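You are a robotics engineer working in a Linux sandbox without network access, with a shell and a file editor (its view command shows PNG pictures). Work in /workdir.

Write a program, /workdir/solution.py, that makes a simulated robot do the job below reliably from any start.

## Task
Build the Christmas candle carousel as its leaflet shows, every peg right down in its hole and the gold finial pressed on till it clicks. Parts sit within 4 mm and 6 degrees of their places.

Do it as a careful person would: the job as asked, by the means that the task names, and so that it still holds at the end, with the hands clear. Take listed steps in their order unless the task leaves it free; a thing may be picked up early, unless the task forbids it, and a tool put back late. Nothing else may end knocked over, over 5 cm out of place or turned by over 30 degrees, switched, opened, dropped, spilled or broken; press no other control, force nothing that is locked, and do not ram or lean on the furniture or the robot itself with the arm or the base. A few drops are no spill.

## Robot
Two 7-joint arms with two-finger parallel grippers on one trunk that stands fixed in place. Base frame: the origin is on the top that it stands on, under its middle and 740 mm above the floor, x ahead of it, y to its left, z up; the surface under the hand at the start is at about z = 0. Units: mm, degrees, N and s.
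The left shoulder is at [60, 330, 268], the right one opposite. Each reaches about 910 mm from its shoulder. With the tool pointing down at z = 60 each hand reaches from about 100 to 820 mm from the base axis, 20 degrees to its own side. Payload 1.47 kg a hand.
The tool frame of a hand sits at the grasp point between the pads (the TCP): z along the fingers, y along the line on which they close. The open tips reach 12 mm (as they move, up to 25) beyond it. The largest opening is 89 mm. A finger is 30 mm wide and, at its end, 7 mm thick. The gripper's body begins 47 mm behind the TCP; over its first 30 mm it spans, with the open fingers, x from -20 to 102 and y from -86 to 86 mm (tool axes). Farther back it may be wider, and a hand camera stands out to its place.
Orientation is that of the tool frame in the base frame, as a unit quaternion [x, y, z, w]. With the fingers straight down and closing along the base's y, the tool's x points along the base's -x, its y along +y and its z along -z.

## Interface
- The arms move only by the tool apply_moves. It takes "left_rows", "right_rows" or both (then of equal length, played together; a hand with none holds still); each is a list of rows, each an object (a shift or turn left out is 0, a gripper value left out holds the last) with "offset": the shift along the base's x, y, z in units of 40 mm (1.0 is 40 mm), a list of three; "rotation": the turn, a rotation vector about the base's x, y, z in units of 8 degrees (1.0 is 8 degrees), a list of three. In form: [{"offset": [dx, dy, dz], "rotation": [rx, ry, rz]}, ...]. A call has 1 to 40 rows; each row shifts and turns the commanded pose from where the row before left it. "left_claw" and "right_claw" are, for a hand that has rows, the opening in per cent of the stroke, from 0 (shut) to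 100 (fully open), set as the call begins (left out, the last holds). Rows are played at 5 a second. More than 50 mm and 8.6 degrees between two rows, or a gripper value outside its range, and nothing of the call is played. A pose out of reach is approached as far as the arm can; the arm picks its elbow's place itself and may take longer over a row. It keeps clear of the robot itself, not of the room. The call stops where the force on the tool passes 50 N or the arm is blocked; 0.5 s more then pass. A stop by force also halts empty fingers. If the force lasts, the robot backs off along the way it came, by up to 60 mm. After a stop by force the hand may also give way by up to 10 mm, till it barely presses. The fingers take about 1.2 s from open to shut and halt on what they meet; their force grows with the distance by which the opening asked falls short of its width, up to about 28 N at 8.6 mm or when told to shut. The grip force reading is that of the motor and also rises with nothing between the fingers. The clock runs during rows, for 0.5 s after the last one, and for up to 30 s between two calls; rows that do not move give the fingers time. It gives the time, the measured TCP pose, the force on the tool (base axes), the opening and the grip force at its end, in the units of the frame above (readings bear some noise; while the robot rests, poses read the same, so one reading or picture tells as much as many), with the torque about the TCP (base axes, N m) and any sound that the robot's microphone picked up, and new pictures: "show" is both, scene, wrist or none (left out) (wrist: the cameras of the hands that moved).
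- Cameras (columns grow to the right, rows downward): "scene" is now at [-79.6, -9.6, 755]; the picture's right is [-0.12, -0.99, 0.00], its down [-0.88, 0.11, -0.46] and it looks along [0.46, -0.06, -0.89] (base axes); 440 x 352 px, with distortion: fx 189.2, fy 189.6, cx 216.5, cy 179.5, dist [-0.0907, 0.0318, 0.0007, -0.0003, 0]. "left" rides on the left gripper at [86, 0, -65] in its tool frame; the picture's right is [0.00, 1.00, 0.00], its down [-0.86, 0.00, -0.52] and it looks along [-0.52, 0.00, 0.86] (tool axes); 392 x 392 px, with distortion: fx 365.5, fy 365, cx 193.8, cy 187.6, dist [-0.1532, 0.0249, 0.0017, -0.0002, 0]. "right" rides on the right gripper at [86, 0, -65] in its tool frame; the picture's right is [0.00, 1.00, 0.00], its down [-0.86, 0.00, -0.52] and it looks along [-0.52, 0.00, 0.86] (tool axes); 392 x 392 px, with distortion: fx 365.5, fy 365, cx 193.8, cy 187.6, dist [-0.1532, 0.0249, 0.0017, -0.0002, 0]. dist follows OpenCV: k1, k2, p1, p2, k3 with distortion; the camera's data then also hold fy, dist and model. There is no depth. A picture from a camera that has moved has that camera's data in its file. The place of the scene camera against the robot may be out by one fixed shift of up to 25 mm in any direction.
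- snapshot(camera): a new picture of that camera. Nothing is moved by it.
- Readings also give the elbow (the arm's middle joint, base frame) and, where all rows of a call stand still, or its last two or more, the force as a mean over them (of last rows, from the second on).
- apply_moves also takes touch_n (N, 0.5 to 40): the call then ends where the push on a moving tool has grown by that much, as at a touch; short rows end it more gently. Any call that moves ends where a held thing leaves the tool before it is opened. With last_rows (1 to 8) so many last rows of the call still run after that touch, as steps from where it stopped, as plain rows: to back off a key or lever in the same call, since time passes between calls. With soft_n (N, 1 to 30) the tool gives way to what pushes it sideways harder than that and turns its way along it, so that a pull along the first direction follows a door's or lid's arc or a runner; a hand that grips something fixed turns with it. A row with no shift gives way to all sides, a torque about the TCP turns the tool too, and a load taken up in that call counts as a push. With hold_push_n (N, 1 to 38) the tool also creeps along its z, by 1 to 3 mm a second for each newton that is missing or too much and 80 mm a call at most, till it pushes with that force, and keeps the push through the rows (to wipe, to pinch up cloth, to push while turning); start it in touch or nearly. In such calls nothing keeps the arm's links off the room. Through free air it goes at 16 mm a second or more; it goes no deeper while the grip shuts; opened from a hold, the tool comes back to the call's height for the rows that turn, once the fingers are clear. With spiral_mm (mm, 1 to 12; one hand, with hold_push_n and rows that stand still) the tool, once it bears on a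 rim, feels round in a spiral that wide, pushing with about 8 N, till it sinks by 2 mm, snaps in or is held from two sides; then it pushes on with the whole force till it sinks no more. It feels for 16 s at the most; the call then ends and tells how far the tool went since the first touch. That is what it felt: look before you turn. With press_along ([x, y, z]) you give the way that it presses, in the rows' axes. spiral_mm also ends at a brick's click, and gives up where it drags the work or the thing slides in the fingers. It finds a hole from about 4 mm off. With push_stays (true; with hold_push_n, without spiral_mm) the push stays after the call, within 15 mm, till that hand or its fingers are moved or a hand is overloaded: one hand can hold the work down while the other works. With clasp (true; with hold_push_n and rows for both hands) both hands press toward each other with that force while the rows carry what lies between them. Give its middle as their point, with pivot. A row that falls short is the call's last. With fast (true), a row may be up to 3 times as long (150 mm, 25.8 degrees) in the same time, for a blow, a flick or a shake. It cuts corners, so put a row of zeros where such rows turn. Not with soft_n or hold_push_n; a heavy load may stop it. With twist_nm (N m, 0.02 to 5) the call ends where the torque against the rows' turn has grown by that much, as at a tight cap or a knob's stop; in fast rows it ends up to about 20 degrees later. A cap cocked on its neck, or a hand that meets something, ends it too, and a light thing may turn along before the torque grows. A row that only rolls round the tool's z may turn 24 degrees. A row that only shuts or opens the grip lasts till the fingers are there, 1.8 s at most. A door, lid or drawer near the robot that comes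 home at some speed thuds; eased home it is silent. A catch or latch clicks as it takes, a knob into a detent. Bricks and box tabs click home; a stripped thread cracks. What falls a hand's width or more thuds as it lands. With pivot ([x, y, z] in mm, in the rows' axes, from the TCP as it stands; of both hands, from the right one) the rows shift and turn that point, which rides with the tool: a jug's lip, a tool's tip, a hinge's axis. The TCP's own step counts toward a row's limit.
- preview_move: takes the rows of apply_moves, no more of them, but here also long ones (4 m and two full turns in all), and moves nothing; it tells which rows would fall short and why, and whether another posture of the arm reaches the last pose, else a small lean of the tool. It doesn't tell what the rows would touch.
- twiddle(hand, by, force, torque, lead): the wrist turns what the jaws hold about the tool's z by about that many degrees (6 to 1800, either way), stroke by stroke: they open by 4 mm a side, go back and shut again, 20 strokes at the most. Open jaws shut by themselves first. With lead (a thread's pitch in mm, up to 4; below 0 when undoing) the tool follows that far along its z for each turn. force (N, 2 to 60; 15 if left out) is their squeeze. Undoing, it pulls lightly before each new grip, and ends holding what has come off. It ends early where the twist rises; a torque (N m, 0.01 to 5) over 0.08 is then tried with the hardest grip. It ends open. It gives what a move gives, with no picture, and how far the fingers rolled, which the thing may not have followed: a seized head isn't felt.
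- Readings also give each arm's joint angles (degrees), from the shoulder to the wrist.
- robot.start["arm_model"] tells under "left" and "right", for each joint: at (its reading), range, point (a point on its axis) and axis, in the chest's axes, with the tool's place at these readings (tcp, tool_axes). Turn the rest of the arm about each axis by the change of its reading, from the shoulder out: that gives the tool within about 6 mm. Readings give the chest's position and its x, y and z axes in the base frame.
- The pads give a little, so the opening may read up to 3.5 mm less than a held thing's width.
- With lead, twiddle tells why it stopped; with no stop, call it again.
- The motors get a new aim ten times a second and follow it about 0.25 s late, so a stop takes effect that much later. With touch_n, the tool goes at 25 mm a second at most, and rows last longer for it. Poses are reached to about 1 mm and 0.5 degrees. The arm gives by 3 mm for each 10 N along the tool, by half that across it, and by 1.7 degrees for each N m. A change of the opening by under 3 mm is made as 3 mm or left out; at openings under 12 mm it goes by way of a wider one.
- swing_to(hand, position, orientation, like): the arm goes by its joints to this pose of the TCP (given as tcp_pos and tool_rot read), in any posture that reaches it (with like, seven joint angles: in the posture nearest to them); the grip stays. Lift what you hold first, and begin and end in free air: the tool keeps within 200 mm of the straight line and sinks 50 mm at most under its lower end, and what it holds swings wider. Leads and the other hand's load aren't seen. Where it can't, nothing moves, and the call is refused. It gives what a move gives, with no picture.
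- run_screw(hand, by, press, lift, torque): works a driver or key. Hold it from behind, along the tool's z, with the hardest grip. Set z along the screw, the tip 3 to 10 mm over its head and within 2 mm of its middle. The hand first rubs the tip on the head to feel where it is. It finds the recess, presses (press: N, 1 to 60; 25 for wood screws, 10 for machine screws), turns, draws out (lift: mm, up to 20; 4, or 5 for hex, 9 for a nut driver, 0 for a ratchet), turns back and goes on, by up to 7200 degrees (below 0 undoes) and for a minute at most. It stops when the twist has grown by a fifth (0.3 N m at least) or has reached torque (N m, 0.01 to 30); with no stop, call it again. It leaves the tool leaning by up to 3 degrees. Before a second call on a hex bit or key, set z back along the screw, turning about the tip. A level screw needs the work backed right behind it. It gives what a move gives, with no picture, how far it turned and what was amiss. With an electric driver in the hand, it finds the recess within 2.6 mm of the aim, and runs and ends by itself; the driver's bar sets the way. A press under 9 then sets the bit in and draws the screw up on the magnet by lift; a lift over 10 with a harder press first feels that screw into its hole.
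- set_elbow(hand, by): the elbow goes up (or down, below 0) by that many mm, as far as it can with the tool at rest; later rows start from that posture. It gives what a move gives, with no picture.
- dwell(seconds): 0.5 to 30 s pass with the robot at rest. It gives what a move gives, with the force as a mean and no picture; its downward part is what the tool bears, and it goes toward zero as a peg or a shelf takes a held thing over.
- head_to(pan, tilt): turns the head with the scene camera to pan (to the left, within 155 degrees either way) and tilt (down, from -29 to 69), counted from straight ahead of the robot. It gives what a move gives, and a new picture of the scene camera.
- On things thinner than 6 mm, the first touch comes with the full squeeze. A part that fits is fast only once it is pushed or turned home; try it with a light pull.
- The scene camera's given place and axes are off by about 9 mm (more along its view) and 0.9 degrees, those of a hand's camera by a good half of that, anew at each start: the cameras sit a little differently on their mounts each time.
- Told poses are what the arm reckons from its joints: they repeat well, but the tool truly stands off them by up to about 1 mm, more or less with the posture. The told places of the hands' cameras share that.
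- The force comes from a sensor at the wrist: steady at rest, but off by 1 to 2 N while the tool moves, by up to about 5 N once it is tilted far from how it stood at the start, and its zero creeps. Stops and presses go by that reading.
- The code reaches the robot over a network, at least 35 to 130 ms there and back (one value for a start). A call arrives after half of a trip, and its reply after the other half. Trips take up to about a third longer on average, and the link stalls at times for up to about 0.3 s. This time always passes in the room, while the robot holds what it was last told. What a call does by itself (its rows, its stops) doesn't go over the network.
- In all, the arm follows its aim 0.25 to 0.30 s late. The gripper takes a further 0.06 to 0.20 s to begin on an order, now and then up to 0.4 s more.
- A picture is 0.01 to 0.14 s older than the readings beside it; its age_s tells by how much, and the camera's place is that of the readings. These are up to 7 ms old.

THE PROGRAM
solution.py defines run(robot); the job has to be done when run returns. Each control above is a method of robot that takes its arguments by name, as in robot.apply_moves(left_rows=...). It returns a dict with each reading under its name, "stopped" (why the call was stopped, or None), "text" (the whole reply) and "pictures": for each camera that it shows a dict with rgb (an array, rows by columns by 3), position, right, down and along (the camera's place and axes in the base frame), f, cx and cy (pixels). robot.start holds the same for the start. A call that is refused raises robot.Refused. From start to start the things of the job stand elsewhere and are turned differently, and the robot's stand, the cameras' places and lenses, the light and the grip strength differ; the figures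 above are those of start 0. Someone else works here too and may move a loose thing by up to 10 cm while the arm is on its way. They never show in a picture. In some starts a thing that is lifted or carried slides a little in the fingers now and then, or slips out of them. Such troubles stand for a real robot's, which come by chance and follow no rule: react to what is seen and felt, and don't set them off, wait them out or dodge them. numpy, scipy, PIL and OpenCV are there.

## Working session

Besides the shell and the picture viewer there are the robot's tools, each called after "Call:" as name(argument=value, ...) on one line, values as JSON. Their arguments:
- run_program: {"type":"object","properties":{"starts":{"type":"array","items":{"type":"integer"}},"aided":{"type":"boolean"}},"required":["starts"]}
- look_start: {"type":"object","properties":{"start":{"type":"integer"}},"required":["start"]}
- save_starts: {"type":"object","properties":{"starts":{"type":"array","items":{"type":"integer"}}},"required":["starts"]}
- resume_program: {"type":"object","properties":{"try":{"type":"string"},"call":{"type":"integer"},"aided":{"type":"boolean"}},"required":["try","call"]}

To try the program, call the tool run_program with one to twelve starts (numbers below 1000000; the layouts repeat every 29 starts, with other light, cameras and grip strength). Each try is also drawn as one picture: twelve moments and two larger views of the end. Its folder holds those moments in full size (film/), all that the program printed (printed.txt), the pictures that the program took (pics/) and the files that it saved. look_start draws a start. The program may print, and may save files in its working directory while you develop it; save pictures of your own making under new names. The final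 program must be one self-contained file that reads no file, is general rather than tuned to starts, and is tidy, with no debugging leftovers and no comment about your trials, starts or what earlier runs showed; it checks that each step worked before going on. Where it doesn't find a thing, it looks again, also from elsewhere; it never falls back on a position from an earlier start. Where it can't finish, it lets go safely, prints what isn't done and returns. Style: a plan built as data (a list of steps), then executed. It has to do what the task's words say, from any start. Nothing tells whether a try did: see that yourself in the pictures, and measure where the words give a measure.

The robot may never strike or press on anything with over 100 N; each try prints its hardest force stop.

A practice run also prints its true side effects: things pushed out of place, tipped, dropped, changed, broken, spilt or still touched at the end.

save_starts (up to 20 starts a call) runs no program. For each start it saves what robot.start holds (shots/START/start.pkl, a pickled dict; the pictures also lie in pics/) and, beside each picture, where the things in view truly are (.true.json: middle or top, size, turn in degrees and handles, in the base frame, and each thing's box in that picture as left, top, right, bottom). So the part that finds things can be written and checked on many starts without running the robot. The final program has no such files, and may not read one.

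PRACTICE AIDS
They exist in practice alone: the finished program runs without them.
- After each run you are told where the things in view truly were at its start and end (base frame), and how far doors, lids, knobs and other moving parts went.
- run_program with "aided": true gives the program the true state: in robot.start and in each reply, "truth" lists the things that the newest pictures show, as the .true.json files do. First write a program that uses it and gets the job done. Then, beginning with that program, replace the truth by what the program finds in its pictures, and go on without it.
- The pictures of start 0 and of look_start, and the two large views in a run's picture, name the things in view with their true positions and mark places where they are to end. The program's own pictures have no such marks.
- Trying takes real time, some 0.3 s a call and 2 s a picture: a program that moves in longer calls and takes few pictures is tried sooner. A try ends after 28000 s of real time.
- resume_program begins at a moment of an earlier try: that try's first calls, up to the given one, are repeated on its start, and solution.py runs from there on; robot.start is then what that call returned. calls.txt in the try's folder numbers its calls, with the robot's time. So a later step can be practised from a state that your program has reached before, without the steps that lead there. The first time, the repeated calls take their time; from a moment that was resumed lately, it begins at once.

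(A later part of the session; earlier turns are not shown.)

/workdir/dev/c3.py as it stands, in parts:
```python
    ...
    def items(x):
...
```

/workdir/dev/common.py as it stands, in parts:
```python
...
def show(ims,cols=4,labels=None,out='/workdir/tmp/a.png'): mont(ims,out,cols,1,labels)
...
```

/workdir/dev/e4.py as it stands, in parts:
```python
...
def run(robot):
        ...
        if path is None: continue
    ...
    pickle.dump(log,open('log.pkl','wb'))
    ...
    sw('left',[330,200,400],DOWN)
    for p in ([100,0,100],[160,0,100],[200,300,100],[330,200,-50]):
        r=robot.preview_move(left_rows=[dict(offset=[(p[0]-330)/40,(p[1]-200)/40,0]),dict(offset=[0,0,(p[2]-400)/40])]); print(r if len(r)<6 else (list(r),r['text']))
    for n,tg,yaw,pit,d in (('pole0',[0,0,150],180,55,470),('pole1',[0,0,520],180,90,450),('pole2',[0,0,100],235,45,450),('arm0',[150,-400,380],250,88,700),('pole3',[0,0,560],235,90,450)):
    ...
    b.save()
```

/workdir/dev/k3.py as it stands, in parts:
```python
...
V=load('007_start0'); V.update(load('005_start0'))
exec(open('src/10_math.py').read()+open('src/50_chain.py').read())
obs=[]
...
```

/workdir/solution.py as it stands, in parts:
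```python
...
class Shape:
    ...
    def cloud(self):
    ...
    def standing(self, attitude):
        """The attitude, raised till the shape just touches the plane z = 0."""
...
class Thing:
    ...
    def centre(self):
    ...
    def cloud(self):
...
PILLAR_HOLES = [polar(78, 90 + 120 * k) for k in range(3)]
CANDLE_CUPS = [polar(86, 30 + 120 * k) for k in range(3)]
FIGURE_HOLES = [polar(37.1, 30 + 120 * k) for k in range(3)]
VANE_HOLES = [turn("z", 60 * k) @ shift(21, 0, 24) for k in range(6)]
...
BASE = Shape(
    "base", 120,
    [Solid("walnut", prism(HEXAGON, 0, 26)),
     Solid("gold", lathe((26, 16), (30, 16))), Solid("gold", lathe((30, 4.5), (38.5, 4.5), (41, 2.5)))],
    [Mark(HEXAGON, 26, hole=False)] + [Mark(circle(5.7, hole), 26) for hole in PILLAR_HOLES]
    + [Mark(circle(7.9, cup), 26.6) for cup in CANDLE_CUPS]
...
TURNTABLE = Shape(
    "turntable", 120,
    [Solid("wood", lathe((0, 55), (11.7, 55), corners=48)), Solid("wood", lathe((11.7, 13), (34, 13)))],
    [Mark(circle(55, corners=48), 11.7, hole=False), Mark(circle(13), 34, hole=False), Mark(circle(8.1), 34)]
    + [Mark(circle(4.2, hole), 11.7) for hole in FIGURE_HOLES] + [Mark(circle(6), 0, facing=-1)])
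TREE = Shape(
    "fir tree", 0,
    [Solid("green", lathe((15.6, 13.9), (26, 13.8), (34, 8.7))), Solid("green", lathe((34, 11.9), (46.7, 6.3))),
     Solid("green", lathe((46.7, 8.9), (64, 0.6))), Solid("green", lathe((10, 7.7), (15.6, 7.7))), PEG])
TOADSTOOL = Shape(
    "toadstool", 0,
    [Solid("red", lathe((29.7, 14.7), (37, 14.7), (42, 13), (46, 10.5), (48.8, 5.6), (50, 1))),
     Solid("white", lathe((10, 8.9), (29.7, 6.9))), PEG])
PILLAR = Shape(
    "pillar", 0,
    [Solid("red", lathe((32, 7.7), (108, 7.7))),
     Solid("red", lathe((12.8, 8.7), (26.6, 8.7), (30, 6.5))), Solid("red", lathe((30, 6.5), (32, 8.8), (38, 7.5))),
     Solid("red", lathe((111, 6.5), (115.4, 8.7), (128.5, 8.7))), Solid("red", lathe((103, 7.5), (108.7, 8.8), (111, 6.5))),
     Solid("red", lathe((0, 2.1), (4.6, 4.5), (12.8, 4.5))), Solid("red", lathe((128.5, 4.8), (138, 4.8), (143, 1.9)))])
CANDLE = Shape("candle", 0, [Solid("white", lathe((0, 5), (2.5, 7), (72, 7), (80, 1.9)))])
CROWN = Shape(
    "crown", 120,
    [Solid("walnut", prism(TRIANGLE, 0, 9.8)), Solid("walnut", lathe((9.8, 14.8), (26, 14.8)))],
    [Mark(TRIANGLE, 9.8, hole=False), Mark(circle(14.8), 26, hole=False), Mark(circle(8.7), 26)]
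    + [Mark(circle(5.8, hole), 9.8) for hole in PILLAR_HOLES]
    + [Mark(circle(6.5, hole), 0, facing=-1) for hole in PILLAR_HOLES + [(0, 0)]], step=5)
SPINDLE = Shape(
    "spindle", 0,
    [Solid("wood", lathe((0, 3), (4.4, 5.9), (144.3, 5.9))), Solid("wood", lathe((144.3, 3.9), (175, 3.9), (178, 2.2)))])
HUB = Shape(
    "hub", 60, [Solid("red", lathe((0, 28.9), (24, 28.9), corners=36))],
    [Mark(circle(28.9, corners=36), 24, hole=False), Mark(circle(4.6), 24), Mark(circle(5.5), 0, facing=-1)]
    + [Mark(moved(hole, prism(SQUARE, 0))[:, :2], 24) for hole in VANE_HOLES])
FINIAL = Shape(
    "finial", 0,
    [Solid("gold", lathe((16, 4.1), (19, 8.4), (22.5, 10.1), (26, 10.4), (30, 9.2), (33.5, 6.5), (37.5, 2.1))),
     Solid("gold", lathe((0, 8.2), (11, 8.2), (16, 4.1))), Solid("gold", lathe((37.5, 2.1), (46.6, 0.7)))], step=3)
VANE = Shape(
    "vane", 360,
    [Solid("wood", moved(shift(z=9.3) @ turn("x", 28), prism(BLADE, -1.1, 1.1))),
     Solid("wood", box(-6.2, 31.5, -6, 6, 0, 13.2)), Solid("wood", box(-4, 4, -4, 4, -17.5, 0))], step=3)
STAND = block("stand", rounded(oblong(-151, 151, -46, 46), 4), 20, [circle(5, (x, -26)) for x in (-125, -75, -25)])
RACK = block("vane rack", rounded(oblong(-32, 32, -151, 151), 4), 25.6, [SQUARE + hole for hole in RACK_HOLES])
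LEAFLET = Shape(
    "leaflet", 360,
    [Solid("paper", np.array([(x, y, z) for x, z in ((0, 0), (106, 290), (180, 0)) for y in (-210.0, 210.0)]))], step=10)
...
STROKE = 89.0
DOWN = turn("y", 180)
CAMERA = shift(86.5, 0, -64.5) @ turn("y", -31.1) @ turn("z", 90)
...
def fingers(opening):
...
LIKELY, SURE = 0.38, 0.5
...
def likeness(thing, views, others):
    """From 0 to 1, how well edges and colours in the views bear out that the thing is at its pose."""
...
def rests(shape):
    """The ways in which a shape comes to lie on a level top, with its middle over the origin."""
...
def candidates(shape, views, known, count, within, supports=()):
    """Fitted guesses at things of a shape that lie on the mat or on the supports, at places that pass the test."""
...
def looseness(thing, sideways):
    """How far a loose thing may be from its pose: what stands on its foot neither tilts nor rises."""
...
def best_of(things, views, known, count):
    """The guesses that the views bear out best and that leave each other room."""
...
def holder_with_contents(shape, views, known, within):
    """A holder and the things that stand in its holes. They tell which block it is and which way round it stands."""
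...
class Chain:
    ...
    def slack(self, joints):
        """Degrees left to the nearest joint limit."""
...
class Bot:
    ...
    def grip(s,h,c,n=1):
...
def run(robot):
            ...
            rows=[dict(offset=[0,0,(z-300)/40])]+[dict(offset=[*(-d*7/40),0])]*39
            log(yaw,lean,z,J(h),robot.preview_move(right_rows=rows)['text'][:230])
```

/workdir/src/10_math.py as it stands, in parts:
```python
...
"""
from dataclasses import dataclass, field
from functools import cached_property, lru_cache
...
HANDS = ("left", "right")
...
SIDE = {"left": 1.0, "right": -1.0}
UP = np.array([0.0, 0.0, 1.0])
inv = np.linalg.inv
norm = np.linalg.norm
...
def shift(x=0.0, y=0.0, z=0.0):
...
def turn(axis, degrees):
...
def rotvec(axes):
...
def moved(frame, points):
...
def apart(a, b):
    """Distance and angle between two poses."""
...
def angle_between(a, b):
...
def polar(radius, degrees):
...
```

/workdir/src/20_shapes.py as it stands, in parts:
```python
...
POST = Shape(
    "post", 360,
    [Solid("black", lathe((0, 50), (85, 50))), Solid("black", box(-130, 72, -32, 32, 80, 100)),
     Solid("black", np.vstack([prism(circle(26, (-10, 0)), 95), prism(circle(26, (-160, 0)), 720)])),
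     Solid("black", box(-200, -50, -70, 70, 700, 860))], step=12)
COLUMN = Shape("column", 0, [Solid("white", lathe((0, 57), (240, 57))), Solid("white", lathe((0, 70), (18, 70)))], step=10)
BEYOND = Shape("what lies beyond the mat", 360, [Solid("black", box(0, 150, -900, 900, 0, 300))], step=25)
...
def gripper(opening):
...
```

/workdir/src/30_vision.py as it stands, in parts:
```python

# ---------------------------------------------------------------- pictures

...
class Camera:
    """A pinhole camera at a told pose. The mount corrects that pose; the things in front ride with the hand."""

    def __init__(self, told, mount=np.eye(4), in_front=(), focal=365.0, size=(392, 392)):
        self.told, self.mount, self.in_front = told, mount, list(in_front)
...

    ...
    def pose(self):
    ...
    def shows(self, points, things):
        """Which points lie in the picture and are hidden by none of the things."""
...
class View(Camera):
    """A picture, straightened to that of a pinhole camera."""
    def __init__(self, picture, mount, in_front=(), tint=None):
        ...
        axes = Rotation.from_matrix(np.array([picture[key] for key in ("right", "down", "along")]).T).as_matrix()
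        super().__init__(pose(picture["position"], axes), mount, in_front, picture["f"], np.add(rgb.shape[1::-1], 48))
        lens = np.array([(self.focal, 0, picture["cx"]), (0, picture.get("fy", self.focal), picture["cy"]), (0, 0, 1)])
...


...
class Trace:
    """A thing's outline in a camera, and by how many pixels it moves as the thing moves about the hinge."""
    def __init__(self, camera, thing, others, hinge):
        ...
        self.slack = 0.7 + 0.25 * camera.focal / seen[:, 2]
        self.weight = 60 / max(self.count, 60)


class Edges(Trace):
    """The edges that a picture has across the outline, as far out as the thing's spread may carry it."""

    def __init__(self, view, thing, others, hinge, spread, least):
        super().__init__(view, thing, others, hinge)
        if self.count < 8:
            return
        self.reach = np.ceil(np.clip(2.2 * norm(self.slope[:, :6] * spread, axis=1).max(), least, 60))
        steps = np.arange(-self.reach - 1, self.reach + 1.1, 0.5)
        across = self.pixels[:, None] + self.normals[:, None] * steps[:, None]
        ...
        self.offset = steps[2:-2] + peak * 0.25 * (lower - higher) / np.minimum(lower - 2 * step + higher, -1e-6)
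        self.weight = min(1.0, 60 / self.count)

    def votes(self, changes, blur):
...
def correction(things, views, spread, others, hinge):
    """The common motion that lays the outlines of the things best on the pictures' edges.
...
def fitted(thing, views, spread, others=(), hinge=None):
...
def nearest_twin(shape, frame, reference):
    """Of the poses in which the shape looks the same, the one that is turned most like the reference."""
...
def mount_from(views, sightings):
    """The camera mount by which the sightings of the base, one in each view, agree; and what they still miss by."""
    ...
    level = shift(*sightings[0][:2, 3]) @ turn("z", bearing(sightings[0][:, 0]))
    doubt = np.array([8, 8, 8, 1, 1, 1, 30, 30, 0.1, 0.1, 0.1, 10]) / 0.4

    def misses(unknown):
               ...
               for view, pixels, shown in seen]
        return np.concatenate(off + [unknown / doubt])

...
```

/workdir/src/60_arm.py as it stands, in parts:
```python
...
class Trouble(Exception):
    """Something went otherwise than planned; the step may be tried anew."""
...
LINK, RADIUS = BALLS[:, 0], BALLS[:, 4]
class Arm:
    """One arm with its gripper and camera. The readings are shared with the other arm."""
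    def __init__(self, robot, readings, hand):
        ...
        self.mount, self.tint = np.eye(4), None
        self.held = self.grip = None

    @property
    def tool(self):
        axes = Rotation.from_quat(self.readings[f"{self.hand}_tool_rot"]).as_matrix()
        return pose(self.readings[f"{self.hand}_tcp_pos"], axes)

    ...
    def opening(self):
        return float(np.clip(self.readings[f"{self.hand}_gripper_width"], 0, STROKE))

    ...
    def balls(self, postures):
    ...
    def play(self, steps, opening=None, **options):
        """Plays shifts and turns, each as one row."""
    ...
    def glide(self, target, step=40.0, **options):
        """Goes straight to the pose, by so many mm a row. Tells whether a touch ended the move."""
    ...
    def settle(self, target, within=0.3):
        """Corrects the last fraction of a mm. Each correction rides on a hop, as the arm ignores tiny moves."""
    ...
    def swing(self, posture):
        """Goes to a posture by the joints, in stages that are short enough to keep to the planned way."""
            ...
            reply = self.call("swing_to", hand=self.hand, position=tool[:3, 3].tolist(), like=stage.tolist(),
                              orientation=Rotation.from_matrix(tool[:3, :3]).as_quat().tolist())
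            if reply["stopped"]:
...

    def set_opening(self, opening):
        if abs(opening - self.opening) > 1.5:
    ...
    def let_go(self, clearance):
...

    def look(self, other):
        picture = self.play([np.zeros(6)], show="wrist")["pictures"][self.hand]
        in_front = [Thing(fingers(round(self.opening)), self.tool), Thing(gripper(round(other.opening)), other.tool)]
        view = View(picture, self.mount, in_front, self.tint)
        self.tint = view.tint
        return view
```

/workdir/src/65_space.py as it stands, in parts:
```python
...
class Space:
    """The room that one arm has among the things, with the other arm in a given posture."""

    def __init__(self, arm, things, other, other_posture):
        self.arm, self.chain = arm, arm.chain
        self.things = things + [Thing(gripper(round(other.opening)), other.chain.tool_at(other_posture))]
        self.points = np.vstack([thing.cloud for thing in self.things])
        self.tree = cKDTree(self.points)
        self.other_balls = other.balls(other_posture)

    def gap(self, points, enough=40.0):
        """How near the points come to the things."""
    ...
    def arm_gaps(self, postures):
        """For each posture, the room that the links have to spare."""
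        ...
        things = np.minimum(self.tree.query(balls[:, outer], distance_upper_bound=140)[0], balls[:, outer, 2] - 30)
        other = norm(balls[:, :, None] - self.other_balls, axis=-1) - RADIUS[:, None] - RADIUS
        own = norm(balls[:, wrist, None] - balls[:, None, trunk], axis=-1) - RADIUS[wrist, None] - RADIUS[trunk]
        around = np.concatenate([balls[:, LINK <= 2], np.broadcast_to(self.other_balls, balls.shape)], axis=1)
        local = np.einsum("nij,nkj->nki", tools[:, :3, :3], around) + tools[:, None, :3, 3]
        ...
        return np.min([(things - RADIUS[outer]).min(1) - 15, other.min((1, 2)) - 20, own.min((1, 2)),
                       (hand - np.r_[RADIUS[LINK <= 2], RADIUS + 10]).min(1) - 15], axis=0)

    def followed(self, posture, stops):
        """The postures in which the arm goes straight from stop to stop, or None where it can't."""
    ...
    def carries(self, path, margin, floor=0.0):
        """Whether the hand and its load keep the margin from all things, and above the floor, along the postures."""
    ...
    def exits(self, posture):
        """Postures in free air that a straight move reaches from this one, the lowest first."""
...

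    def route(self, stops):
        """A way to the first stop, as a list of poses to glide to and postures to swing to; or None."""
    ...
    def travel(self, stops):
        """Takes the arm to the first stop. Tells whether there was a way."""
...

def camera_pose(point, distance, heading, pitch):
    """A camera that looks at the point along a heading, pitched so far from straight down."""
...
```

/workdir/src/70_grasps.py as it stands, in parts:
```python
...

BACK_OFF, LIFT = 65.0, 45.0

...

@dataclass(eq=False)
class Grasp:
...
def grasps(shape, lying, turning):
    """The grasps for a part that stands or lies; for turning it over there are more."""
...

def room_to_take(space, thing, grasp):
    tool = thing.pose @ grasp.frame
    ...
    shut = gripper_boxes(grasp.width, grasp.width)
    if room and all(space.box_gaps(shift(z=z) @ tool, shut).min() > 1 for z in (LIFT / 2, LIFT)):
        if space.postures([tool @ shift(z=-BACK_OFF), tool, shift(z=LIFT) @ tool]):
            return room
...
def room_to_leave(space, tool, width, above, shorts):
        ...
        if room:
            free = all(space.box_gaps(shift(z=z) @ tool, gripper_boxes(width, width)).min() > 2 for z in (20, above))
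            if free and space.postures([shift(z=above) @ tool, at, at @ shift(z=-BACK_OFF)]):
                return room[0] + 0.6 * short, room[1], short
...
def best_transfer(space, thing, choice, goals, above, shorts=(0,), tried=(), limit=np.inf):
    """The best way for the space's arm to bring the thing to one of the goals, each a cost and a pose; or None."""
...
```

```bash
cd /workdir; python3 - <<'EOF'
import re
p='src/60_arm.py'; s=open(p).read()
s=s.replace('''        self.held = self.grip = None

''','''        self.other = self.rest_posture = self.held = self.grip = None

''')
s=s.replace('''    def look(self, other):
        picture = self.play([np.zeros(6)], show="wrist")["pictures"][self.hand]
        in_front = [Thing(fingers(round(self.opening)), self.tool), Thing(gripper(round(other.opening)), other.tool)]
        view = View(picture, self.mount, in_front, self.tint)
        self.tint = view.tint
        return view
''','''    def in_front(self, tool):
        return [Thing(fingers(round(self.opening)), tool), Thing(gripper(round(self.other.opening)), self.other.tool)]

    def camera_at(self, tool):
        return Camera(tool @ CAMERA, self.mount, self.in_front(tool))

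    def look(self):
        picture = self.play([np.zeros(6)], show="wrist")["pictures"][self.hand]
        view = View(picture, self.mount, self.in_front(self.tool), self.tint)
        self.tint = view.tint
        return view
''')
open(p,'w').write(s)

p='src/65_space.py'; s=open(p).read()
s=s.replace('''    """The room that one arm has among the things, with the other arm in a given posture."""

    def __init__(self, arm, things, other, other_posture):
        self.arm, self.chain = arm, arm.chain
        self.things = things + [Thing(gripper(round(other.opening)), other.chain.tool_at(other_posture))]
''','''    """The room that one arm has among the things, with the other arm in any of some postures."""

    def __init__(self, arm, things, other_postures, floor):
        self.arm, self.chain, self.floor, other = arm, arm.chain, floor, arm.other
        self.things = things + [Thing(gripper(round(other.opening)), tool) for tool in other.chain.tool_at(other_postures)]
''')
s=s.replace('''        self.other_balls = other.balls(other_posture)
''','''        self.other_balls = other.balls(other_postures).reshape(-1, 3)
        self.other_radius = np.tile(RADIUS, len(other_postures))
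''')
s=s.replace('''- RADIUS[:, None] - RADIUS
''','''- RADIUS[:, None] - self.other_radius
''')
s=s.replace('np.broadcast_to(self.other_balls, balls.shape)','np.tile(self.other_balls, (len(balls), 1, 1))')
s=s.replace('np.r_[RADIUS[LINK <= 2], RADIUS + 10]','np.r_[RADIUS[LINK <= 2], self.other_radius + 10]')
a=s.index('    def route(self, stops):'); b=s.index('def camera_pose')
s=s[:a]+'''    def straight_way(self, stops):
        """A way to the first stop that leaves the arm fit for the others, as a list of one pose; or None."""
        distance, angle = apart(self.arm.tool, stops[0])
        path = self.followed(self.arm.joints, stops[:1]) if angle < 100 else None
        if path is not None and (len(stops) == 1 or self.followed(path[-1], stops[1:]) is not None):
            easy = self.chain.slack(path[-1]) > 15 and path[-1, 5] > 15 and abs(path[-1, 2]) < 90
            if (easy or distance < 80) and self.carries(path, min(20.0, 2 + distance / 8 + angle / 3), self.floor):
                return [stops[0]]
        return None

    def swung_way(self, target, postures):
        """A way to the pose in one of the postures, as a list of poses to glide to and postures to swing to; or None."""
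        starts = self.exits(self.arm.joints) if postures else []
        for posture in postures:
            pairs = sorted(product(starts, self.exits(posture)), key=lambda pair: pair[0][0] + pair[1][0])
            for (rise, start), (_, end) in pairs:
                path = np.linspace(start, end, int(np.abs(end - start).max() / 2.5) + 2)
                if self.arm_gaps(path).min() > -5 and self.carries(path, 22, self.floor):
                    return [self.chain.tool_at(start)] * (rise > 0) + [end, target]
        return None

    def way(self, stops):
        return self.straight_way(stops) or self.swung_way(stops[0], self.postures(stops, 3))


'''+s[b:]
open(p,'w').write(s)

p='src/60_arm.py'; s=open(p).read()
s=s.replace('''    def set_opening(self''','''    def travel(self, way):
        """Glides to the poses and swings to the postures of a way."""
        if way is None:
            raise Trouble(f"the {self.hand} arm found no free way")
        for leg in way:
            if leg.ndim == 1:
                self.swing(leg)
            elif max(apart(self.tool, leg)) > 2:
                self.glide(leg)

    def set_opening(self''')
open(p,'w').write(s)

p='src/70_grasps.py'; s=open(p).read()
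s=s.replace('BACK_OFF, LIFT = 65.0, 45.0','BACK_OFF = 65.0')
s=s.replace('def room_to_take(space, thing, grasp):','def room_to_take(space, thing, grasp, above):').replace('(LIFT / 2, LIFT)','(20, above)').replace('shift(z=LIFT)','shift(z=above)').replace('room_to_take(space, thing, grasp)','room_to_take(space, thing, grasp, above)')
open(p,'w').write(s)

p='src/30_vision.py'; s=open(p).read()
s=s.replace('''        self.weight = 60 / max(self.count, 60)
''','''        self.weight = 60 / max(self.count, 60)

    @property
    def information(self):
        return (self.slope.T * self.weight / self.slack ** 2) @ self.slope


def doubt(traces):
    """The variance that a fit to all these traces would leave in the place and the lean of their thing."""
    variance = np.diag(inv(np.diag([0.1] * 6 + [10]) + sum(trace.information for trace in traces)))
    return variance @ (1, 1, 0.5, 0.1, 0.1, 0, 0)
''').replace('''        self.weight = min(1.0, 60 / self.count)
''','').replace('doubt = np.array([8','prior = np.array([8').replace('unknown / doubt','unknown / prior')
open(p,'w').write(s)
p='src/10_math.py'; s=open(p).read(); s=s.replace('dataclass, field','dataclass'); open(p,'w').write(s)
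EOF
cat > src/25_plan.py <<'EOF'


# ---------------------------------------------------------------- the plan

@dataclass(eq=False)
class Step:
    """So many parts go into seats, given in the parent's frame.

    A part begins to engage at the entry height over its seat. The guides are measured to tell where the seat is.
    """
    count: int
    shape: Shape
    parent: Shape
    seats: list
    entry: float
    guides: tuple
    clicks: bool = False


FIGURE_SEATS = [shift(*hole, 1.7) for hole in FIGURE_HOLES]
PLAN = [
    Step(1, TURNTABLE, BASE, [shift(z=30)], 11, (BASE,)),
    Step(2, TREE, TURNTABLE, FIGURE_SEATS, 10, (TURNTABLE,)),
    Step(1, TOADSTOOL, TURNTABLE, FIGURE_SEATS, 10, (TURNTABLE,)),
    Step(3, PILLAR, BASE, [shift(*hole, 13.2) for hole in PILLAR_HOLES], 13, (BASE,)),
    Step(3, CANDLE, BASE, [shift(*cup, 12) for cup in CANDLE_CUPS], 14.6, (BASE,)),
    Step(1, CROWN, BASE, [shift(z=141.7)], 14.5, (BASE, PILLAR)),
    Step(1, SPINDLE, CROWN, [shift(z=-95)], 121, (CROWN,)),
    Step(1, HUB, SPINDLE, [shift(z=144.3)], 34, (CROWN, SPINDLE)),
    Step(1, FINIAL, HUB, [shift(z=24)], 10, (SPINDLE, HUB), clicks=True),
    Step(6, VANE, HUB, VANE_HOLES, 17.5, (HUB,)),
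]
EOF
cat > src/40_bench.py <<'EOF'


# ---------------------------------------------------------------- what stands where

# How many there are of each, with those first that help to tell the later ones.
INVENTORY = {BASE: 1, STAND: 1, RACK: 1, LEAFLET: 1, TURNTABLE: 1, CROWN: 1, HUB: 1, TOADSTOOL: 1, TREE: 2, FINIAL: 1,
             VANE: 6, PILLAR: 3, CANDLE: 3, SPINDLE: 1}
# How far a thing may shift and turn in its seat.
PLAY = {BASE: (3, 3, 0.2, 0.1, 0.1, 1.5), TURNTABLE: (1.5, 1.5, 0.3, 0.3, 0.3, 5), CROWN: (1.5, 1.5, 0.4, 0.3, 0.3, 1),
        SPINDLE: (1, 1, 0.5, 0.3, 0.3, 0.01), HUB: (1, 1, 0.5, 1, 1, 5), PILLAR: (0.7, 0.7, 0.3, 1, 1, 0.01)}


class Bench:
    """The things on the mat, as far as the pictures have shown them."""

    def __init__(self):
        self.things = []
        self.fixtures = [Thing(POST, np.eye(4))] + [Thing(COLUMN, shift(60, 330 * side)) for side in SIDE.values()]

    def of(self, *shapes):
        return [thing for shape in shapes for thing in self.things if thing.shape is shape]

    def missing(self, shape):
        return INVENTORY[shape] - len(self.of(shape))

    def riders(self, thing):
        """What sits in the thing, and what sits in that."""
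        return [rider for one in self.things if one.home is thing for rider in (one, *self.riders(one))]

    def built(self, *shapes):
        """The parts of these shapes that are in the carousel."""
        carousel = [part for base in self.of(BASE) for part in (base, *self.riders(base))]
        return [thing for thing in self.of(*shapes) if thing in carousel]

    def loose(self, shape):
        return [thing for thing in self.of(shape) if thing not in self.built(shape)]

    def free_seats(self, step):
        parent, = self.built(step.parent)
        taken = [inv(parent.pose) @ thing.pose for thing in self.things if thing.home is parent]
        return [seat for seat in step.seats if all(apart(seat, other)[0] > 9 for other in taken)]

    @property
    def middle(self):
        return self.of(BASE)[0].pose[1, 3] if self.of(BASE) else 0.0

    def on_mat(self, point):
        return -60 < point[0] < 700 and -560 < point[1] - self.middle < 620

    @property
    def obstacles(self):
        fences = [shift(720 if self.of(LEAFLET) else 520), shift(300, self.middle - 640) @ turn("z", -90)]
        return self.things + self.fixtures + [Thing(BEYOND, fence) for fence in fences]

    def move(self, thing, frame):
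        change = frame @ inv(thing.pose)
        for one in [thing] + self.riders(thing):
            one.pose = change @ one.pose

    def forget(self, thing):
        gone = [thing] + self.riders(thing)
        self.things = [one for one in self.things if one not in gone]

    def in_sight(self, thing, views):
        """Whether enough of the thing would show in the views to miss it."""
        others = [other for other in self.things if other is not thing]
        points = thing.cloud[::1 + len(thing.shape.cloud) // 60]
        return any(view.shows(points, others).mean() > 0.45 for view in views)

    def refit(self, thing, views, spread, hinge=None):
        """Moves the thing to where the views show it. Tells whether they do show it there."""
        others = [other for other in self.things if other is not thing]
        guess = Thing(thing.shape, fitted(thing, views, spread, others, hinge))
        guess.pose = fitted(guess, views, 0.4 * np.array(spread), others, hinge)
        merit = likeness(guess, views, others)
        if merit > LIKELY:
            self.move(thing, guess.pose)
            thing.merit = merit
        return merit > LIKELY

    def search(self, shape, views, least=LIKELY):
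        """Adds the missing things of a shape that the views show."""
        count = self.missing(shape)
        if count and shape in (STAND, RACK):
            found = holder_with_contents(shape, views, self.things, self.on_mat)
        elif count:
            supports = self.of(RACK) if shape is VANE else []
            guesses = candidates(shape, views, self.things, 6 + 5 * count, self.on_mat, supports)
            found = best_of(guesses, views, self.things, count)
        else:
            found = []
        self.things += [thing for thing in found if thing.merit > least]

    def review(self, views, held=(), least=LIKELY):
        """Drops the things that the views should show and don't, and looks for all that are missing."""
        for thing in [one for one in self.things if one.home is None and one not in held]:
            if self.in_sight(thing, views):
                others = [other for other in self.things if other is not thing]
                guess = Thing(thing.shape, fitted(thing, views, 0.5 * looseness(thing, 4), others))
                if likeness(guess, views, others) < LIKELY:
                    if thing.shape is BASE:
                        self.follow_base(thing, views)
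                    else:
                        self.forget(thing)
        for shape in INVENTORY:
            self.search(shape, views, least)

    def follow_base(self, base, views):
        """Finds the base anew, with all that is built on it."""
        others = [thing for thing in self.things if thing is not base and thing not in self.riders(base)]
        for found in best_of(candidates(BASE, views, others, 10, self.on_mat), views, others, 1):
            self.move(base, nearest_twin(BASE, found.pose, base.pose))

    def register(self, guides, views):
        """Fits the guides to the views, then each view to the guides, so that all agree on where the guides are."""
        seen = [self.refit(guide, views, PLAY[guide.shape], guide.pose) for guide in guides]
        hinge = pose(np.mean([guide.centre for guide in guides], axis=0))
        for view in views:
            view.told = inv(correction(guides, [view], (1, 1, 1, 0.15, 0.15, 0.15), self.things, hinge)) @ view.told
        return any(seen)
EOF
cat > src/75_crew.py <<'EOF'


# ---------------------------------------------------------------- both arms: getting about and looking

class Crew:
    """Both arms. One works at a time; the other rests aside or lends its camera."""

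    def __init__(self, robot, bench):
        readings = dict(robot.start)
        self.bench = bench
        self.arms = left, right = [Arm(robot, readings, hand) for hand in HANDS]
        left.other, right.other = right, left
        self.floor = 205.0

    @property
    def held(self):
        return [arm.held for arm in self.arms if arm.held]

    def space(self, arm, without=None, other_postures=None):
        things = [thing for thing in self.bench.obstacles if thing not in (arm.held, without)]
        postures = [arm.other.joints] if other_postures is None else other_postures
        return Space(arm, things, np.array(postures), self.floor)

    def rise(self):
        """Leaves the start for the rest postures, above anything that may stand on the mat."""
        for arm in self.arms:
            arm.glide(shift(min(arm.tool[0, 3], 380), arm.tool[1, 3], 420) @ DOWN)
        for arm in self.arms:
            arm.rest_posture, = self.space(arm).postures([arm.rest])
        self.park(*sorted(self.arms, key=lambda arm: -abs(arm.tool[1, 3])))

    def park(self, *arms):
        for arm in arms:
            if np.abs(arm.joints - arm.rest_posture).max() > 8:
                way = self.way_to_rest(arm)
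                if way is None:
                    arm.other.travel(self.way_to_rest(arm.other))
                arm.travel(way or self.way_to_rest(arm))

    def way_to_rest(self, arm):
        return self.space(arm).swung_way(arm.rest, [arm.rest_posture])

    def go(self, arm, stops):
        """Takes the arm to the first stop, fit to go on through the others."""
        self.park(arm.other)
        way = self.space(arm).way(stops)
        if way is None:
            self.park(arm)
        arm.travel(way or self.space(arm).way(stops))

    def view_from(self, arm, tools, other_postures=None):
        """A list with the view from the first of the tool poses that the arm can get to, if any."""
        space = self.space(arm, other_postures=other_postures)
        for tool in tools:
            way = space.way([tool]) if space.gap(moved(tool, gripper(round(arm.opening)).cloud)) > 22 else None
            if way:
                arm.travel(way)
                return [arm.look()]
        return []

    def overview(self, arm, x, y):
        """A list with a view of the mat round this place."""
        self.park(arm.other)
        self.clear_view(arm)
        heading = SIDE[arm.hand] * np.interp(SIDE[arm.hand] * y, (330, 570), (0, 40 if x < 300 else 10))
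        pitch = np.interp(x, (190, 420, 600), (8 if abs(heading) > 20 else -5, 15, 25))
        options = product((0, -50, 50), (0, -10, 10, 20), (0, 20, -20, 40, -40))
        return self.view_from(arm, [camera_pose((x, y, 0), 530 + farther, heading + aside, pitch + flatter) @ inv(CAMERA)
                                    for farther, flatter, aside in options])

    def clear_view(self, arm):
        """Opens an empty hand, so that its fingers hide less."""
        if not arm.held and arm.opening < STROKE - 3:
            if self.space(arm).gap(moved(arm.tool, gripper(round(STROKE)).cloud)) < 20:
                self.park(arm)
            arm.set_opening(STROKE)

    def close_view(self, arm, thing, earlier, guides=(), other_postures=None, distances=(230, 290)):
        """A list with the view that adds the most to what earlier cameras tell about the thing and the guides."""
        hinge = pose((thing.centre + thing.pose[:3, 3]) / 2 if guides else thing.centre)
        space = self.space(arm, other_postures=other_postures)
        subjects = [(one, [other for other in self.bench.things + self.bench.fixtures if other is not one])
                    for one in (thing, *guides)]
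        known = [[Trace(camera, one, others, hinge) for camera in earlier] for one, others in subjects]
        hand, ranked = gripper(round(arm.opening)).cloud, []
        for heading, pitch in product(range(0, 360, 15), (45, 60, 75) if guides else (20, 45)):
            for distance in distances:
                tool = camera_pose(hinge[:3, 3], distance, heading, pitch) @ inv(CAMERA)
                points = moved(tool, hand)
                if points[:, 2].min() > 70 and space.gap(points) > 22 and space.postures([tool]):
                    added = [Trace(arm.camera_at(tool), one, others, hinge) for one, others in subjects]
                    cost = doubt(known[0] + added[:1]) + 0.02 * doubt(added[:1])
                    if guides:
                        cost += 0.02 * doubt(added[1:])
                    ranked.append((cost, tool))
                    break
        return self.view_from(arm, [tool for _, tool in sorted(ranked, key=lambda entry: entry[0])], other_postures)

    def calibrate(self, arm):
        """Finds how the hand's camera sits on its mount, from views of the base. Gives the widest of them."""
        views = []
        for y in (self.bench.middle, 200, -200):
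            views = self.overview(arm, 380, y)
            self.bench.search(BASE, views)
            if self.bench.of(BASE):
                break
        else:
            raise Trouble("the base isn't to be seen")
        base, = self.bench.of(BASE)
        above = shift(*base.pose[:2, 3], 260)
        for yaw in (-20, 70, 160):
            views += self.view_from(arm, [above @ turn("z", (yaw + more) * SIDE[arm.hand]) @ DOWN for more in (0, -25, 25)])
        views += self.view_from(arm, [camera_pose(base.centre, 420, heading * SIDE[arm.hand], 31) @ inv(CAMERA)
                                      for heading in (60, 30, -30)])
        for _ in range(2):
            sightings = [fitted(base, [view], (7, 7, 7, 1, 1, 1)) for view in views]
            sightings = [fitted(Thing(BASE, at), [view], (2, 2, 2, 1, 1, 1)) for view, at in zip(views, sightings)]
            arm.mount[:], self.residual = mount_from(views, sightings)
            self.bench.refit(base, views, (7, 7, 0.1, 0.1, 0.1, 2))
        return views[:1]

    def sweep(self, arm, aside=0.0):
        """Views of the arm's half of the mat."""
        side, middle = SIDE[arm.hand], self.bench.middle
        places = [(420, middle + 15 + 95 * side), (190, 130 * side), (420, middle + 25 + 355 * side), (190, 570 * side)]
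        return [view for x, y in places if self.bench.on_mat((x, y - 120 * side))
                for view in self.overview(arm, x + aside, y + aside)]

    def first_survey(self):
        views = []
        for arm in self.arms:
            views += self.calibrate(arm)
            views += self.sweep(arm)
        self.bench.review(views)
        self.floor = 75.0

    def survey(self, aside):
        views = [view for arm in self.arms for view in self.sweep(arm, aside)]
        self.bench.review(views, self.held)

    def nearer_arm(self, point):
        return min(self.arms, key=lambda arm: (bool(arm.held), abs(norm((point - arm.shoulder)[:2]) - 350)))

    def inspect(self, thing):
        """Measures a loose thing from two sides. Tells whether it is still there."""
        arm = self.nearer_arm(thing.centre)
        self.park(arm.other)
        self.clear_view(arm)
        views = self.close_view(arm, thing, [])
        views += self.close_view(arm, thing, views)
        return self.confirm(thing, views), views

    def confirm(self, thing, views):
        """Refits a thing and the holders beside it. Tells whether the views show it."""
        for holder in self.bench.of(STAND, RACK):
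            if norm(holder.cloud - thing.centre, axis=1).min() < thing.shape.radius + 25:
                self.bench.refit(holder, views, (1, 1, 0.2, 0.1, 0.1, 0.3))
        if thing.home:
            return self.bench.refit(thing, views, (1, 1, 0.3, 1, 1, 2), thing.pose)
        return self.bench.refit(thing, views, looseness(thing, 3))
EOF
cat > src/80_builder.py <<'EOF'


# ---------------------------------------------------------------- building

HOVER = 35.0
# Rolls in which a vane may be laid down, with their costs. From the cheap ones it comes to rest with its peg down.
VANE_LAYS = {-30: 0, -42: 0.5, -15: 0.3, 0: 0.8, 20: 2, 35: 3, -85: 12, -100: 13}


class Builder:
    def __init__(self, robot):
        self.bench = Bench()
        self.crew = Crew(robot, self.bench)
        self.tried, self.inspected, self.surveys = [], {}, 0

    def left_of(self, step):
        return step.count - len(self.bench.built(step.shape))

    def carry_out(self, step):
        """Works at a step till its parts are in. Tells whether they are."""
        troubles = 0
        while self.left_of(step) and troubles < 6 + 2 * step.count:
            try:
                self.advance(step)
            except Trouble as trouble:
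                troubles += 1
                print(f"{step.shape.name}: {trouble}; trying again")
                self.recover(trouble)
        return not self.left_of(step)

    def advance(self, step):
        """Brings one part into its seat, or else to where it can be taken better."""
        if not self.bench.loose(step.shape):
            self.look_again()
        if not self.bench.loose(step.shape):
            raise Trouble("it isn't to be seen")
        thing = max(self.bench.loose(step.shape), key=self.readiness)
        if thing not in self.inspected and (thing.merit < SURE or not thing.home and thing.pose[2, 2] < 0.99):
            there, self.inspected[thing] = self.crew.inspect(thing)
            if not there:
                self.relocate(thing)
        spins = np.arange(0, 360, step.shape.period or 15)
        seats = [seat @ turn("z", spin) for seat in self.bench.free_seats(step) for spin in spins]
        parent, = self.bench.built(step.parent)
        transfer = self.choose(thing, [(0, parent.pose @ seat) for seat in seats], step.entry + HOVER, False)
        if transfer:
            self.take(transfer, step.entry + HOVER)
            self.insert(transfer, step, seats[transfer.goal])
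            return
        goals = self.free_places(thing)
        transfer = self.choose(thing, goals, 10 + HOVER, True)
        if not transfer:
            thing.merit -= 0.2
            raise Trouble("no hand can take it")
        self.take(transfer, 10 + HOVER)
        self.lay_down(transfer, goals[transfer.goal][1])

    def readiness(self, thing):
        """Things that lie on a holder go first, then those that stand in one."""
        return thing.merit + (2 if thing.home else 4 if thing.cloud[:, 2].min() > 10 else 0)

    def choose(self, thing, goals, above, turning):
        best = None
        for arm in self.crew.arms:
            space = self.crew.space(arm, thing, [arm.other.rest_posture])
            choice = grasps(thing.shape, thing.pose[2, 2] < 0.8, turning)
            shorts = (0, 2.5, 5) if thing.shape in (TREE, TOADSTOOL) else (0,)
            best = best_transfer(space, thing, choice, goals, above, shorts, self.tried, best.cost if best else np.inf) or best
        return best

    def free_places(self, thing):
        """Poses on free parts of the mat in which the thing may be laid down, each after its cost."""
        shape = thing.shape
        crowd = cKDTree(np.vstack([other.cloud[:, :2] for other in self.bench.obstacles if other is not thing]))
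        spots = np.array([spot for spot in product(range(140, 520, 20), range(-500, 520, 20))
                          if abs(spot[1] - self.bench.middle) < 440], float)
        room = np.minimum(crowd.query(spots)[0], 150) - norm(spots - thing.centre[:2], axis=1) / 20
        lays = [(cost, turn("x", roll)) for roll, cost in VANE_LAYS.items()] if shape is VANE else list(
            zip((0, 5), rests(shape)))
        goals = []
        for rank in range(3):
            spot = spots[room.argmax()]
            if rank and room.max() < shape.radius + 15:
                break
            room[norm(spots - spot, axis=1) < 120] = -np.inf
            for (cost, attitude), yaw in product(lays, range(0, 360, 30)):
                lying = shape.standing(turn("z", yaw) @ attitude)
                goals.append((cost + rank, shift(*(spot - moved(lying, shape.centre)[:2])) @ lying))
        return goals

    def look_again(self):
        self.surveys += 1
        self.crew.survey((40, -40, 0)[self.surveys % 3])

    def relocate(self, thing):
        """Looks for a thing that isn't where it was, first round that place and then everywhere."""
        self.bench.forget(thing.home or thing)
        place = thing.centre
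        self.bench.review(self.crew.overview(self.crew.nearer_arm(place), *place[:2]), self.crew.held, SURE)
        if self.bench.missing(thing.shape):
            self.look_again()
        raise Trouble("it wasn't where it had been")

    def take(self, transfer, lift):
        arm, thing, grasp = transfer.arm, transfer.thing, transfer.grasp
        tool = thing.pose @ grasp.frame
        self.crew.park(arm.other)
        opening = min(STROKE, grasp.width + 2 * transfer.take_clearance)
        if opening > arm.opening:
            self.crew.clear_view(arm)
        arm.set_opening(opening)
        self.crew.go(arm, [tool @ shift(z=-BACK_OFF), tool, shift(z=lift) @ tool])
        planned, view = thing.pose, arm.look()
        if self.bench.in_sight(thing, [view]):
            if not self.crew.confirm(thing, [view]):
                self.relocate(thing)
            if thing in self.inspected and apart(planned, thing.pose)[0] < 6:
                self.crew.confirm(thing, [view] + self.inspected[thing])
            thing.pose = nearest_twin(thing.shape, thing.pose, planned)
        self.inspected.pop(thing, None)
        if apart(tool, thing.pose @ grasp.frame)[0] > 8:
            raise Trouble("it has shifted")
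        tool = thing.pose @ grasp.frame
        self.tried.append((arm, grasp))
        arm.glide(tool @ shift(z=-BACK_OFF + 10), 10)
        touched = arm.glide(tool @ shift(z=-12), 5, touch_n=4) or arm.glide(tool, 3, touch_n=3)
        if touched and apart(arm.tool, tool)[0] > 2.5:
            arm.glide(tool @ shift(z=-BACK_OFF), 8)
            thing.merit = LIKELY
            raise Trouble("the fingers met something on their way")
        arm.set_opening(0)
        if not -4 < arm.opening - grasp.width < 3:
            arm.set_opening(opening)
            arm.glide(tool @ shift(z=-BACK_OFF), 8)
            thing.merit = LIKELY
            raise Trouble("the fingers didn't shut on it as they should")
        thing.home, arm.held, arm.grip = None, thing, inv(grasp.frame)
        arm.glide(shift(z=20) @ arm.tool, 4)
        arm.glide(shift(z=lift) @ tool, 15)

    def measure(self, arm, guides, views):
        """Finds where the guides are, and how the part sits in the hand. Tells whether the views show both."""
        thing, hinge = arm.held, arm.tool @ shift(z=15)
        there = self.bench.register(guides, views) if guides else True
        others = [other for other in self.bench.things if other is not thing]
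        guesses = []
        for tilt in (0, -12, 12, -25, 25, -40, 40, -60, 60):
            guess = Thing(thing.shape, hinge @ turn("y", tilt) @ inv(hinge) @ thing.pose)
            for spread in ((3, 0.8, 4, 2, 5, 2), (1, 0.7, 1, 1, 2, 1)):
                guess.pose = fitted(guess, views, spread, others, hinge)
            guess.merit = likeness(guess, views, others) - abs(tilt) / 400
            guesses.append(guess)
            if guess.merit > 0.62:
                break
        best = max(guesses, key=lambda one: one.merit)
        if best.merit > LIKELY:
            thing.pose, thing.merit = nearest_twin(thing.shape, best.pose, thing.pose), best.merit
            arm.grip = inv(arm.tool) @ thing.pose
        return there

    def insert(self, transfer, step, seat):
        arm, thing = transfer.arm, transfer.thing
        parent, = self.bench.built(step.parent)
        guides = self.bench.built(*step.guides)

        def tool_at(height):
            return parent.pose @ seat @ shift(z=height) @ inv(arm.grip)

        def height():
            return (inv(parent.pose @ seat) @ thing.pose)[2, 3]

        def stops():
            return [tool_at(step.entry + HOVER), tool_at(0), tool_at(0) @ shift(z=-BACK_OFF)]

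        self.crew.clear_view(arm.other)
        self.crew.go(arm, stops())
        self.measure(arm, guides, [arm.look()])
        self.crew.go(arm, stops())
        arm.glide(tool_at(step.entry + 12), 5, touch_n=4)
        path = self.crew.space(arm).followed(arm.joints, stops()[1:])
        swept = [arm.joints] if path is None else [arm.joints, *path]
        own = arm.look()
        views = [own] + self.crew.close_view(arm.other, thing, [own], guides, swept, (230, 270, 320))
        lookers = [arm, arm.other][:len(views)]
        for attempt in range(8):
            before = tool_at(step.entry)
            if not self.measure(arm, guides, views):
                raise Trouble("its seat isn't where it was")
            distance, angle = apart(before, tool_at(step.entry))
            arm.glide(tool_at(step.entry + 5), 4)
            if angle < 4 and distance < 5 or attempt > 1:
                aside = shift(*polar(0.8 if attempt > 2 else 0, 137.5 * attempt))
                arm.settle(aside @ tool_at(step.entry + 2))
                arm.glide(aside @ tool_at(max(step.entry - 6, transfer.short)), 1, touch_n=1.5)
                if height() < step.entry - 3.5:
                    for force in (3, 8):
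                        if height() > transfer.short + 1:
                            arm.glide(tool_at(transfer.short or -2), 2, touch_n=force)
                    if height() < transfer.short + 2.5 or step.clicks:
                        break
                arm.glide(shift(z=step.entry + 5 - height()) @ arm.tool, 4)
            views = [looker.look() for looker in lookers]
        else:
            raise Trouble("it won't go in")
        if step.clicks:
            self.press(arm, tool_at)
        arm.let_go(transfer.leave_clearance)
        arm.glide(arm.tool @ shift(z=-BACK_OFF), 6)
        self.check_seated(thing, step, seat, [looker.look() for looker in lookers])

    def press(self, arm, tool_at):
        zero = arm.force[2]
        for _ in range(12):
            miss = (tool_at(0) - arm.tool)[:3, 3]
            reply = arm.play([np.r_[miss[:2], -1.5, rotvec(tool_at(0) @ inv(arm.tool))]])
            if "click" in reply["text"] or arm.force[2] - zero > 40:
                break

    def check_seated(self, thing, step, seat, views):
        parent, = self.bench.built(step.parent)
        thing.pose = parent.pose @ seat
        self.bench.register(self.bench.built(*step.guides), views)
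        if not self.bench.refit(thing, views, (1.5, 1.5, 3, 3, 3, 3), thing.pose):
            self.relocate(thing)
        thing.pose = nearest_twin(thing.shape, thing.pose, parent.pose @ seat if thing.shape.period else parent.pose)
        off = inv(parent.pose @ seat) @ thing.pose
        if norm(off[:3, 3]) > 3.5 or angle_between(off[:3, 2], UP) > 5:
            raise Trouble("it doesn't sit right")
        thing.home = parent
        self.tried.clear()

    def lay_down(self, transfer, goal):
        arm, thing = transfer.arm, transfer.thing
        tool = goal @ inv(arm.grip)
        self.crew.go(arm, [shift(z=10 + HOVER) @ tool, tool, tool @ shift(z=-BACK_OFF)])
        arm.glide(shift(z=12) @ tool, 5, touch_n=4) or arm.glide(shift(z=transfer.short) @ tool, 2, touch_n=1.5)
        arm.let_go(transfer.leave_clearance)
        arm.glide(arm.tool @ shift(z=-BACK_OFF), 6)
        self.find_anew(thing)

    def find_anew(self, thing):
        """Looks how a thing has come to rest."""
        _, views = self.crew.inspect(thing)
        self.bench.forget(thing)
        before = self.bench.of(thing.shape)
        self.bench.search(thing.shape, views)
        self.inspected.update({new: views for new in self.bench.of(thing.shape) if new not in before})

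    def recover(self, trouble):
        for arm in self.crew.arms:
            if arm.held and isinstance(trouble, Lost):
                self.bench.forget(arm.held)
                arm.held = None
            elif arm.held:
                raise trouble


def run(robot):
    builder = Builder(robot)
    builder.crew.rise()
    builder.crew.first_survey()
    for step in PLAN:
        if not builder.carry_out(step):
            break
    builder.crew.park(*builder.crew.arms)
    for step in PLAN:
        if builder.left_of(step):
            print(f"not done: {builder.left_of(step)} x {step.shape.name}")
EOF
cat > dev/trace.py <<'EOF'


# ================= dev trace (not part of the final program)
import pickle as _pk, time as _time, traceback as _tb, sys as _sys
np.set_printoptions(precision=1,suppress=True,linewidth=200)
_S=dict(calls=0,looks=0,t=0.0,b=None,t0=_time.time())
_log=open('log.txt','w'); _rec=open('looks.pkl','wb'); _st=open('states.pkl','wb')
def L(*a):
    print(f"[{_S['calls']} {_S['t']:.0f}s]",*a,file=_log); _log.flush()
def _d(T): return np.r_[T[:3,3],Rotation.from_matrix(T[:3,:3]).as_euler('ZYX',degrees=True)].round(1)
def _six(T): return np.r_[T[:3,3],rotvec(T)].round(1)
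def _things():
    T=_S['b'].bench.things
    return [(t.shape.name,t.pose.copy(),T.index(t.home) if t.home in T else None,t.merit) for t in T]
def _state():
    b=_S['b']; T=b.bench.things
    return dict(call=_S['calls'],things=_things(),read={k:v for k,v in b.crew.arms[0].readings.items() if k not in('pictures','truth','text')},
        arms=[dict(mount=a.mount.copy(),tint=a.tint,rest=a.rest_posture,held=T.index(a.held) if a.held in T else None,grip=a.grip) for a in b.crew.arms])
def _wrap(cls,name,before=None,after=None):
    if not hasattr(cls,name): return
    f=getattr(cls,name)
    def g(self,*a,**k):
        c=before(self,*a,**k) if before else None
        r=f(self,*a,**k)
        if after: after(self,r,c,*a,**k)
        return r
    setattr(cls,name,g)
def _where():
    f=_sys._getframe(); out=[]
    while f:
        n=f.f_code.co_name
        if n not in('g','call','play','h','run','_run','carry_out','advance','<lambda>') and not n.startswith('_'): out.append(n)
        if n=='run': break
        f=f.f_back
    return '/'.join(out[::-1])
class _Robot:
    def __init__(s,r): s.r=r; s.start=r.start; s.Refused=r.Refused; s.keys=set(r.start)
    def __getattr__(s,n):
        def h(**k):
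            _S['calls']+=1
            try: r=getattr(s.r,n)(**k)
            except s.Refused as e: L('REFUSED',n,e); raise
            _S['t']=r.get('time',0); hand=k.get('hand') or ('left' if 'left_rows' in k else 'right')
            extra={x:r[x] for x in r if x not in s.keys and not any(y in x for y in('mean force','joints allow','truth'))}
            o={x:k[x] for x in k if x not in('left_rows','right_rows','position','orientation','like','hand')}
            L('   .',_where(),hand[0],np.array(r[hand+'_tcp_pos']),'F',np.array(r[hand+'_force']),'w',r[hand+'_gripper_width'],o or '',('STOP '+r['stopped'][11:90]) if r['stopped'] else '')
            if extra: L('SOUND',extra,_where())
            if r.get('truth'): _S['truth']=r['truth']
            return r
        return h
def _look(a,v,c):
    _S['looks']+=1; v.n=_S['looks']; p=dict(a.readings['pictures'][a.hand]); p['rgb']=cv2.imencode('.png',np.asarray(p['rgb'],np.uint8))[1]
    _pk.dump(dict(_state(),n=v.n,hand=a.hand,pic=p,where=_where(),truth=_S.pop('truth',None)),_rec); _rec.flush()
    L('  look',v.n,a.hand,_where())
_wrap(Arm,'look',after=_look)
_wrap(Builder,'__init__',after=lambda b,r,c,robot:_S.update(b=b))
def _adv(b,step):
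    L('=== advance',step.shape.name,'real',round(_time.time()-_S['t0']),'cpu',round(_time.process_time())); _pk.dump(_state(),_st); _st.flush()
_wrap(Builder,'advance',_adv)
def _ch(b,t,t0,thing,goals,above,turning):
    L('choose',thing.shape.name,_d(thing.pose),'turning' if turning else 'direct',round(_time.process_time()-t0,1),'s ->',
      t and (t.arm.hand,'cost',round(float(t.cost),1),'grasp',_d(t.grasp.frame).tolist(),'take',_d(thing.pose@t.grasp.frame@DOWN)[3:].tolist(),'leave',_d(goals[t.goal][1]@t.grasp.frame@DOWN).tolist(),'goal',_d(goals[t.goal][1])[3:].tolist(),t.take_clearance,t.leave_clearance,t.short))
_wrap(Builder,'choose',lambda *a:_time.process_time(),_ch)
def _rf(b,r,p0,thing,views,*a,**k): L('    refit',thing.shape.name,[getattr(v,'n',0) for v in views],r and round(float(thing.merit),2),'d',np.r_[(thing.pose-p0)[:3,3],rotvec(thing.pose@inv(p0))],'->',_d(thing.pose))
_wrap(Bench,'refit',lambda b,t,*a,**k:t.pose,_rf)
def _me(b,r,g0,arm,guides,views,*a,**k): L('  measure',arm.held.shape.name,[v.n for v in views],r,round(float(arm.held.merit),2),'dgrip',np.r_[(arm.grip-g0)[:3,3],rotvec(arm.grip@inv(g0))])
_wrap(Builder,'measure',lambda b,arm,*a,**k:arm.grip,_me)
def _se(b,r,old,shape,*a,**k):
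    for t in b.things:
        if t not in old: L('  found',t.shape.name,round(float(t.merit),2),_d(t.pose))
    if b.missing(shape): L('  MISSING',shape.name,b.missing(shape))
_wrap(Bench,'search',lambda b,*a,**k:list(b.things),_se)
_wrap(Bench,'forget',lambda b,t:L('  forget',t.shape.name,_d(t.pose)))
_wrap(Crew,'calibrate',after=lambda c,r,_,arm:L('mount',arm.hand,_six(arm.mount),getattr(c,'residual',None)))
_wrap(Builder,'recover',lambda b,t:L('TROUBLE',repr(t),'at',[f.name for f in _tb.extract_tb(t.__traceback__) if f.name!='g']))
def _ins(b,transfer,step,seat): _S['seat']=(b.bench.built(step.parent)[0],seat,transfer.thing)
_wrap(Builder,'insert',_ins)
def _gl(a,r,c,*x,**k):
    if _S.get('seat') and a.held is _S['seat'][2] and 'insert' in _where() and 'travel' not in _where():
        p,s,t=_S['seat']; g=p.pose@s; L('    at',np.r_[(t.pose-g)[:3,3],rotvec(t.pose@inv(g))],'touch' if r else '',k)
_wrap(Arm,'glide',after=_gl); _wrap(Arm,'settle',after=_gl)
def _cs(b,r,c,thing,step,seat,views): L('SEATED',thing.shape.name,_six(inv(b.bench.built(step.parent)[0].pose@seat)@nearest_twin(thing.shape,thing.pose,b.bench.built(step.parent)[0].pose@seat)),round(float(thing.merit),2))
_wrap(Builder,'check_seated',after=_cs)
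_run=run
def run(robot):
    try: _run(_Robot(robot))
    except Exception:
        L('CRASH',_tb.format_exc()); print(_tb.format_exc()[-600:])
    finally:
        if _S['b']: _pk.dump(_state(),_st); _st.flush()
        L('end real',round(_time.time()-_S['t0']),'cpu',round(_time.process_time()))
EOF
cat > mk.sh <<'EOF'
#!/bin/bash
# ./mk.sh [dev extras...]
cd /workdir; cat src/*.py "$@" > solution.py; python3 -m py_compile solution.py && wc -l solution.py
EOF
chmod +x mk.sh; ./mk.sh dev/trace.py; cp -r src src_bak0
```

```text
1986 solution.py
```

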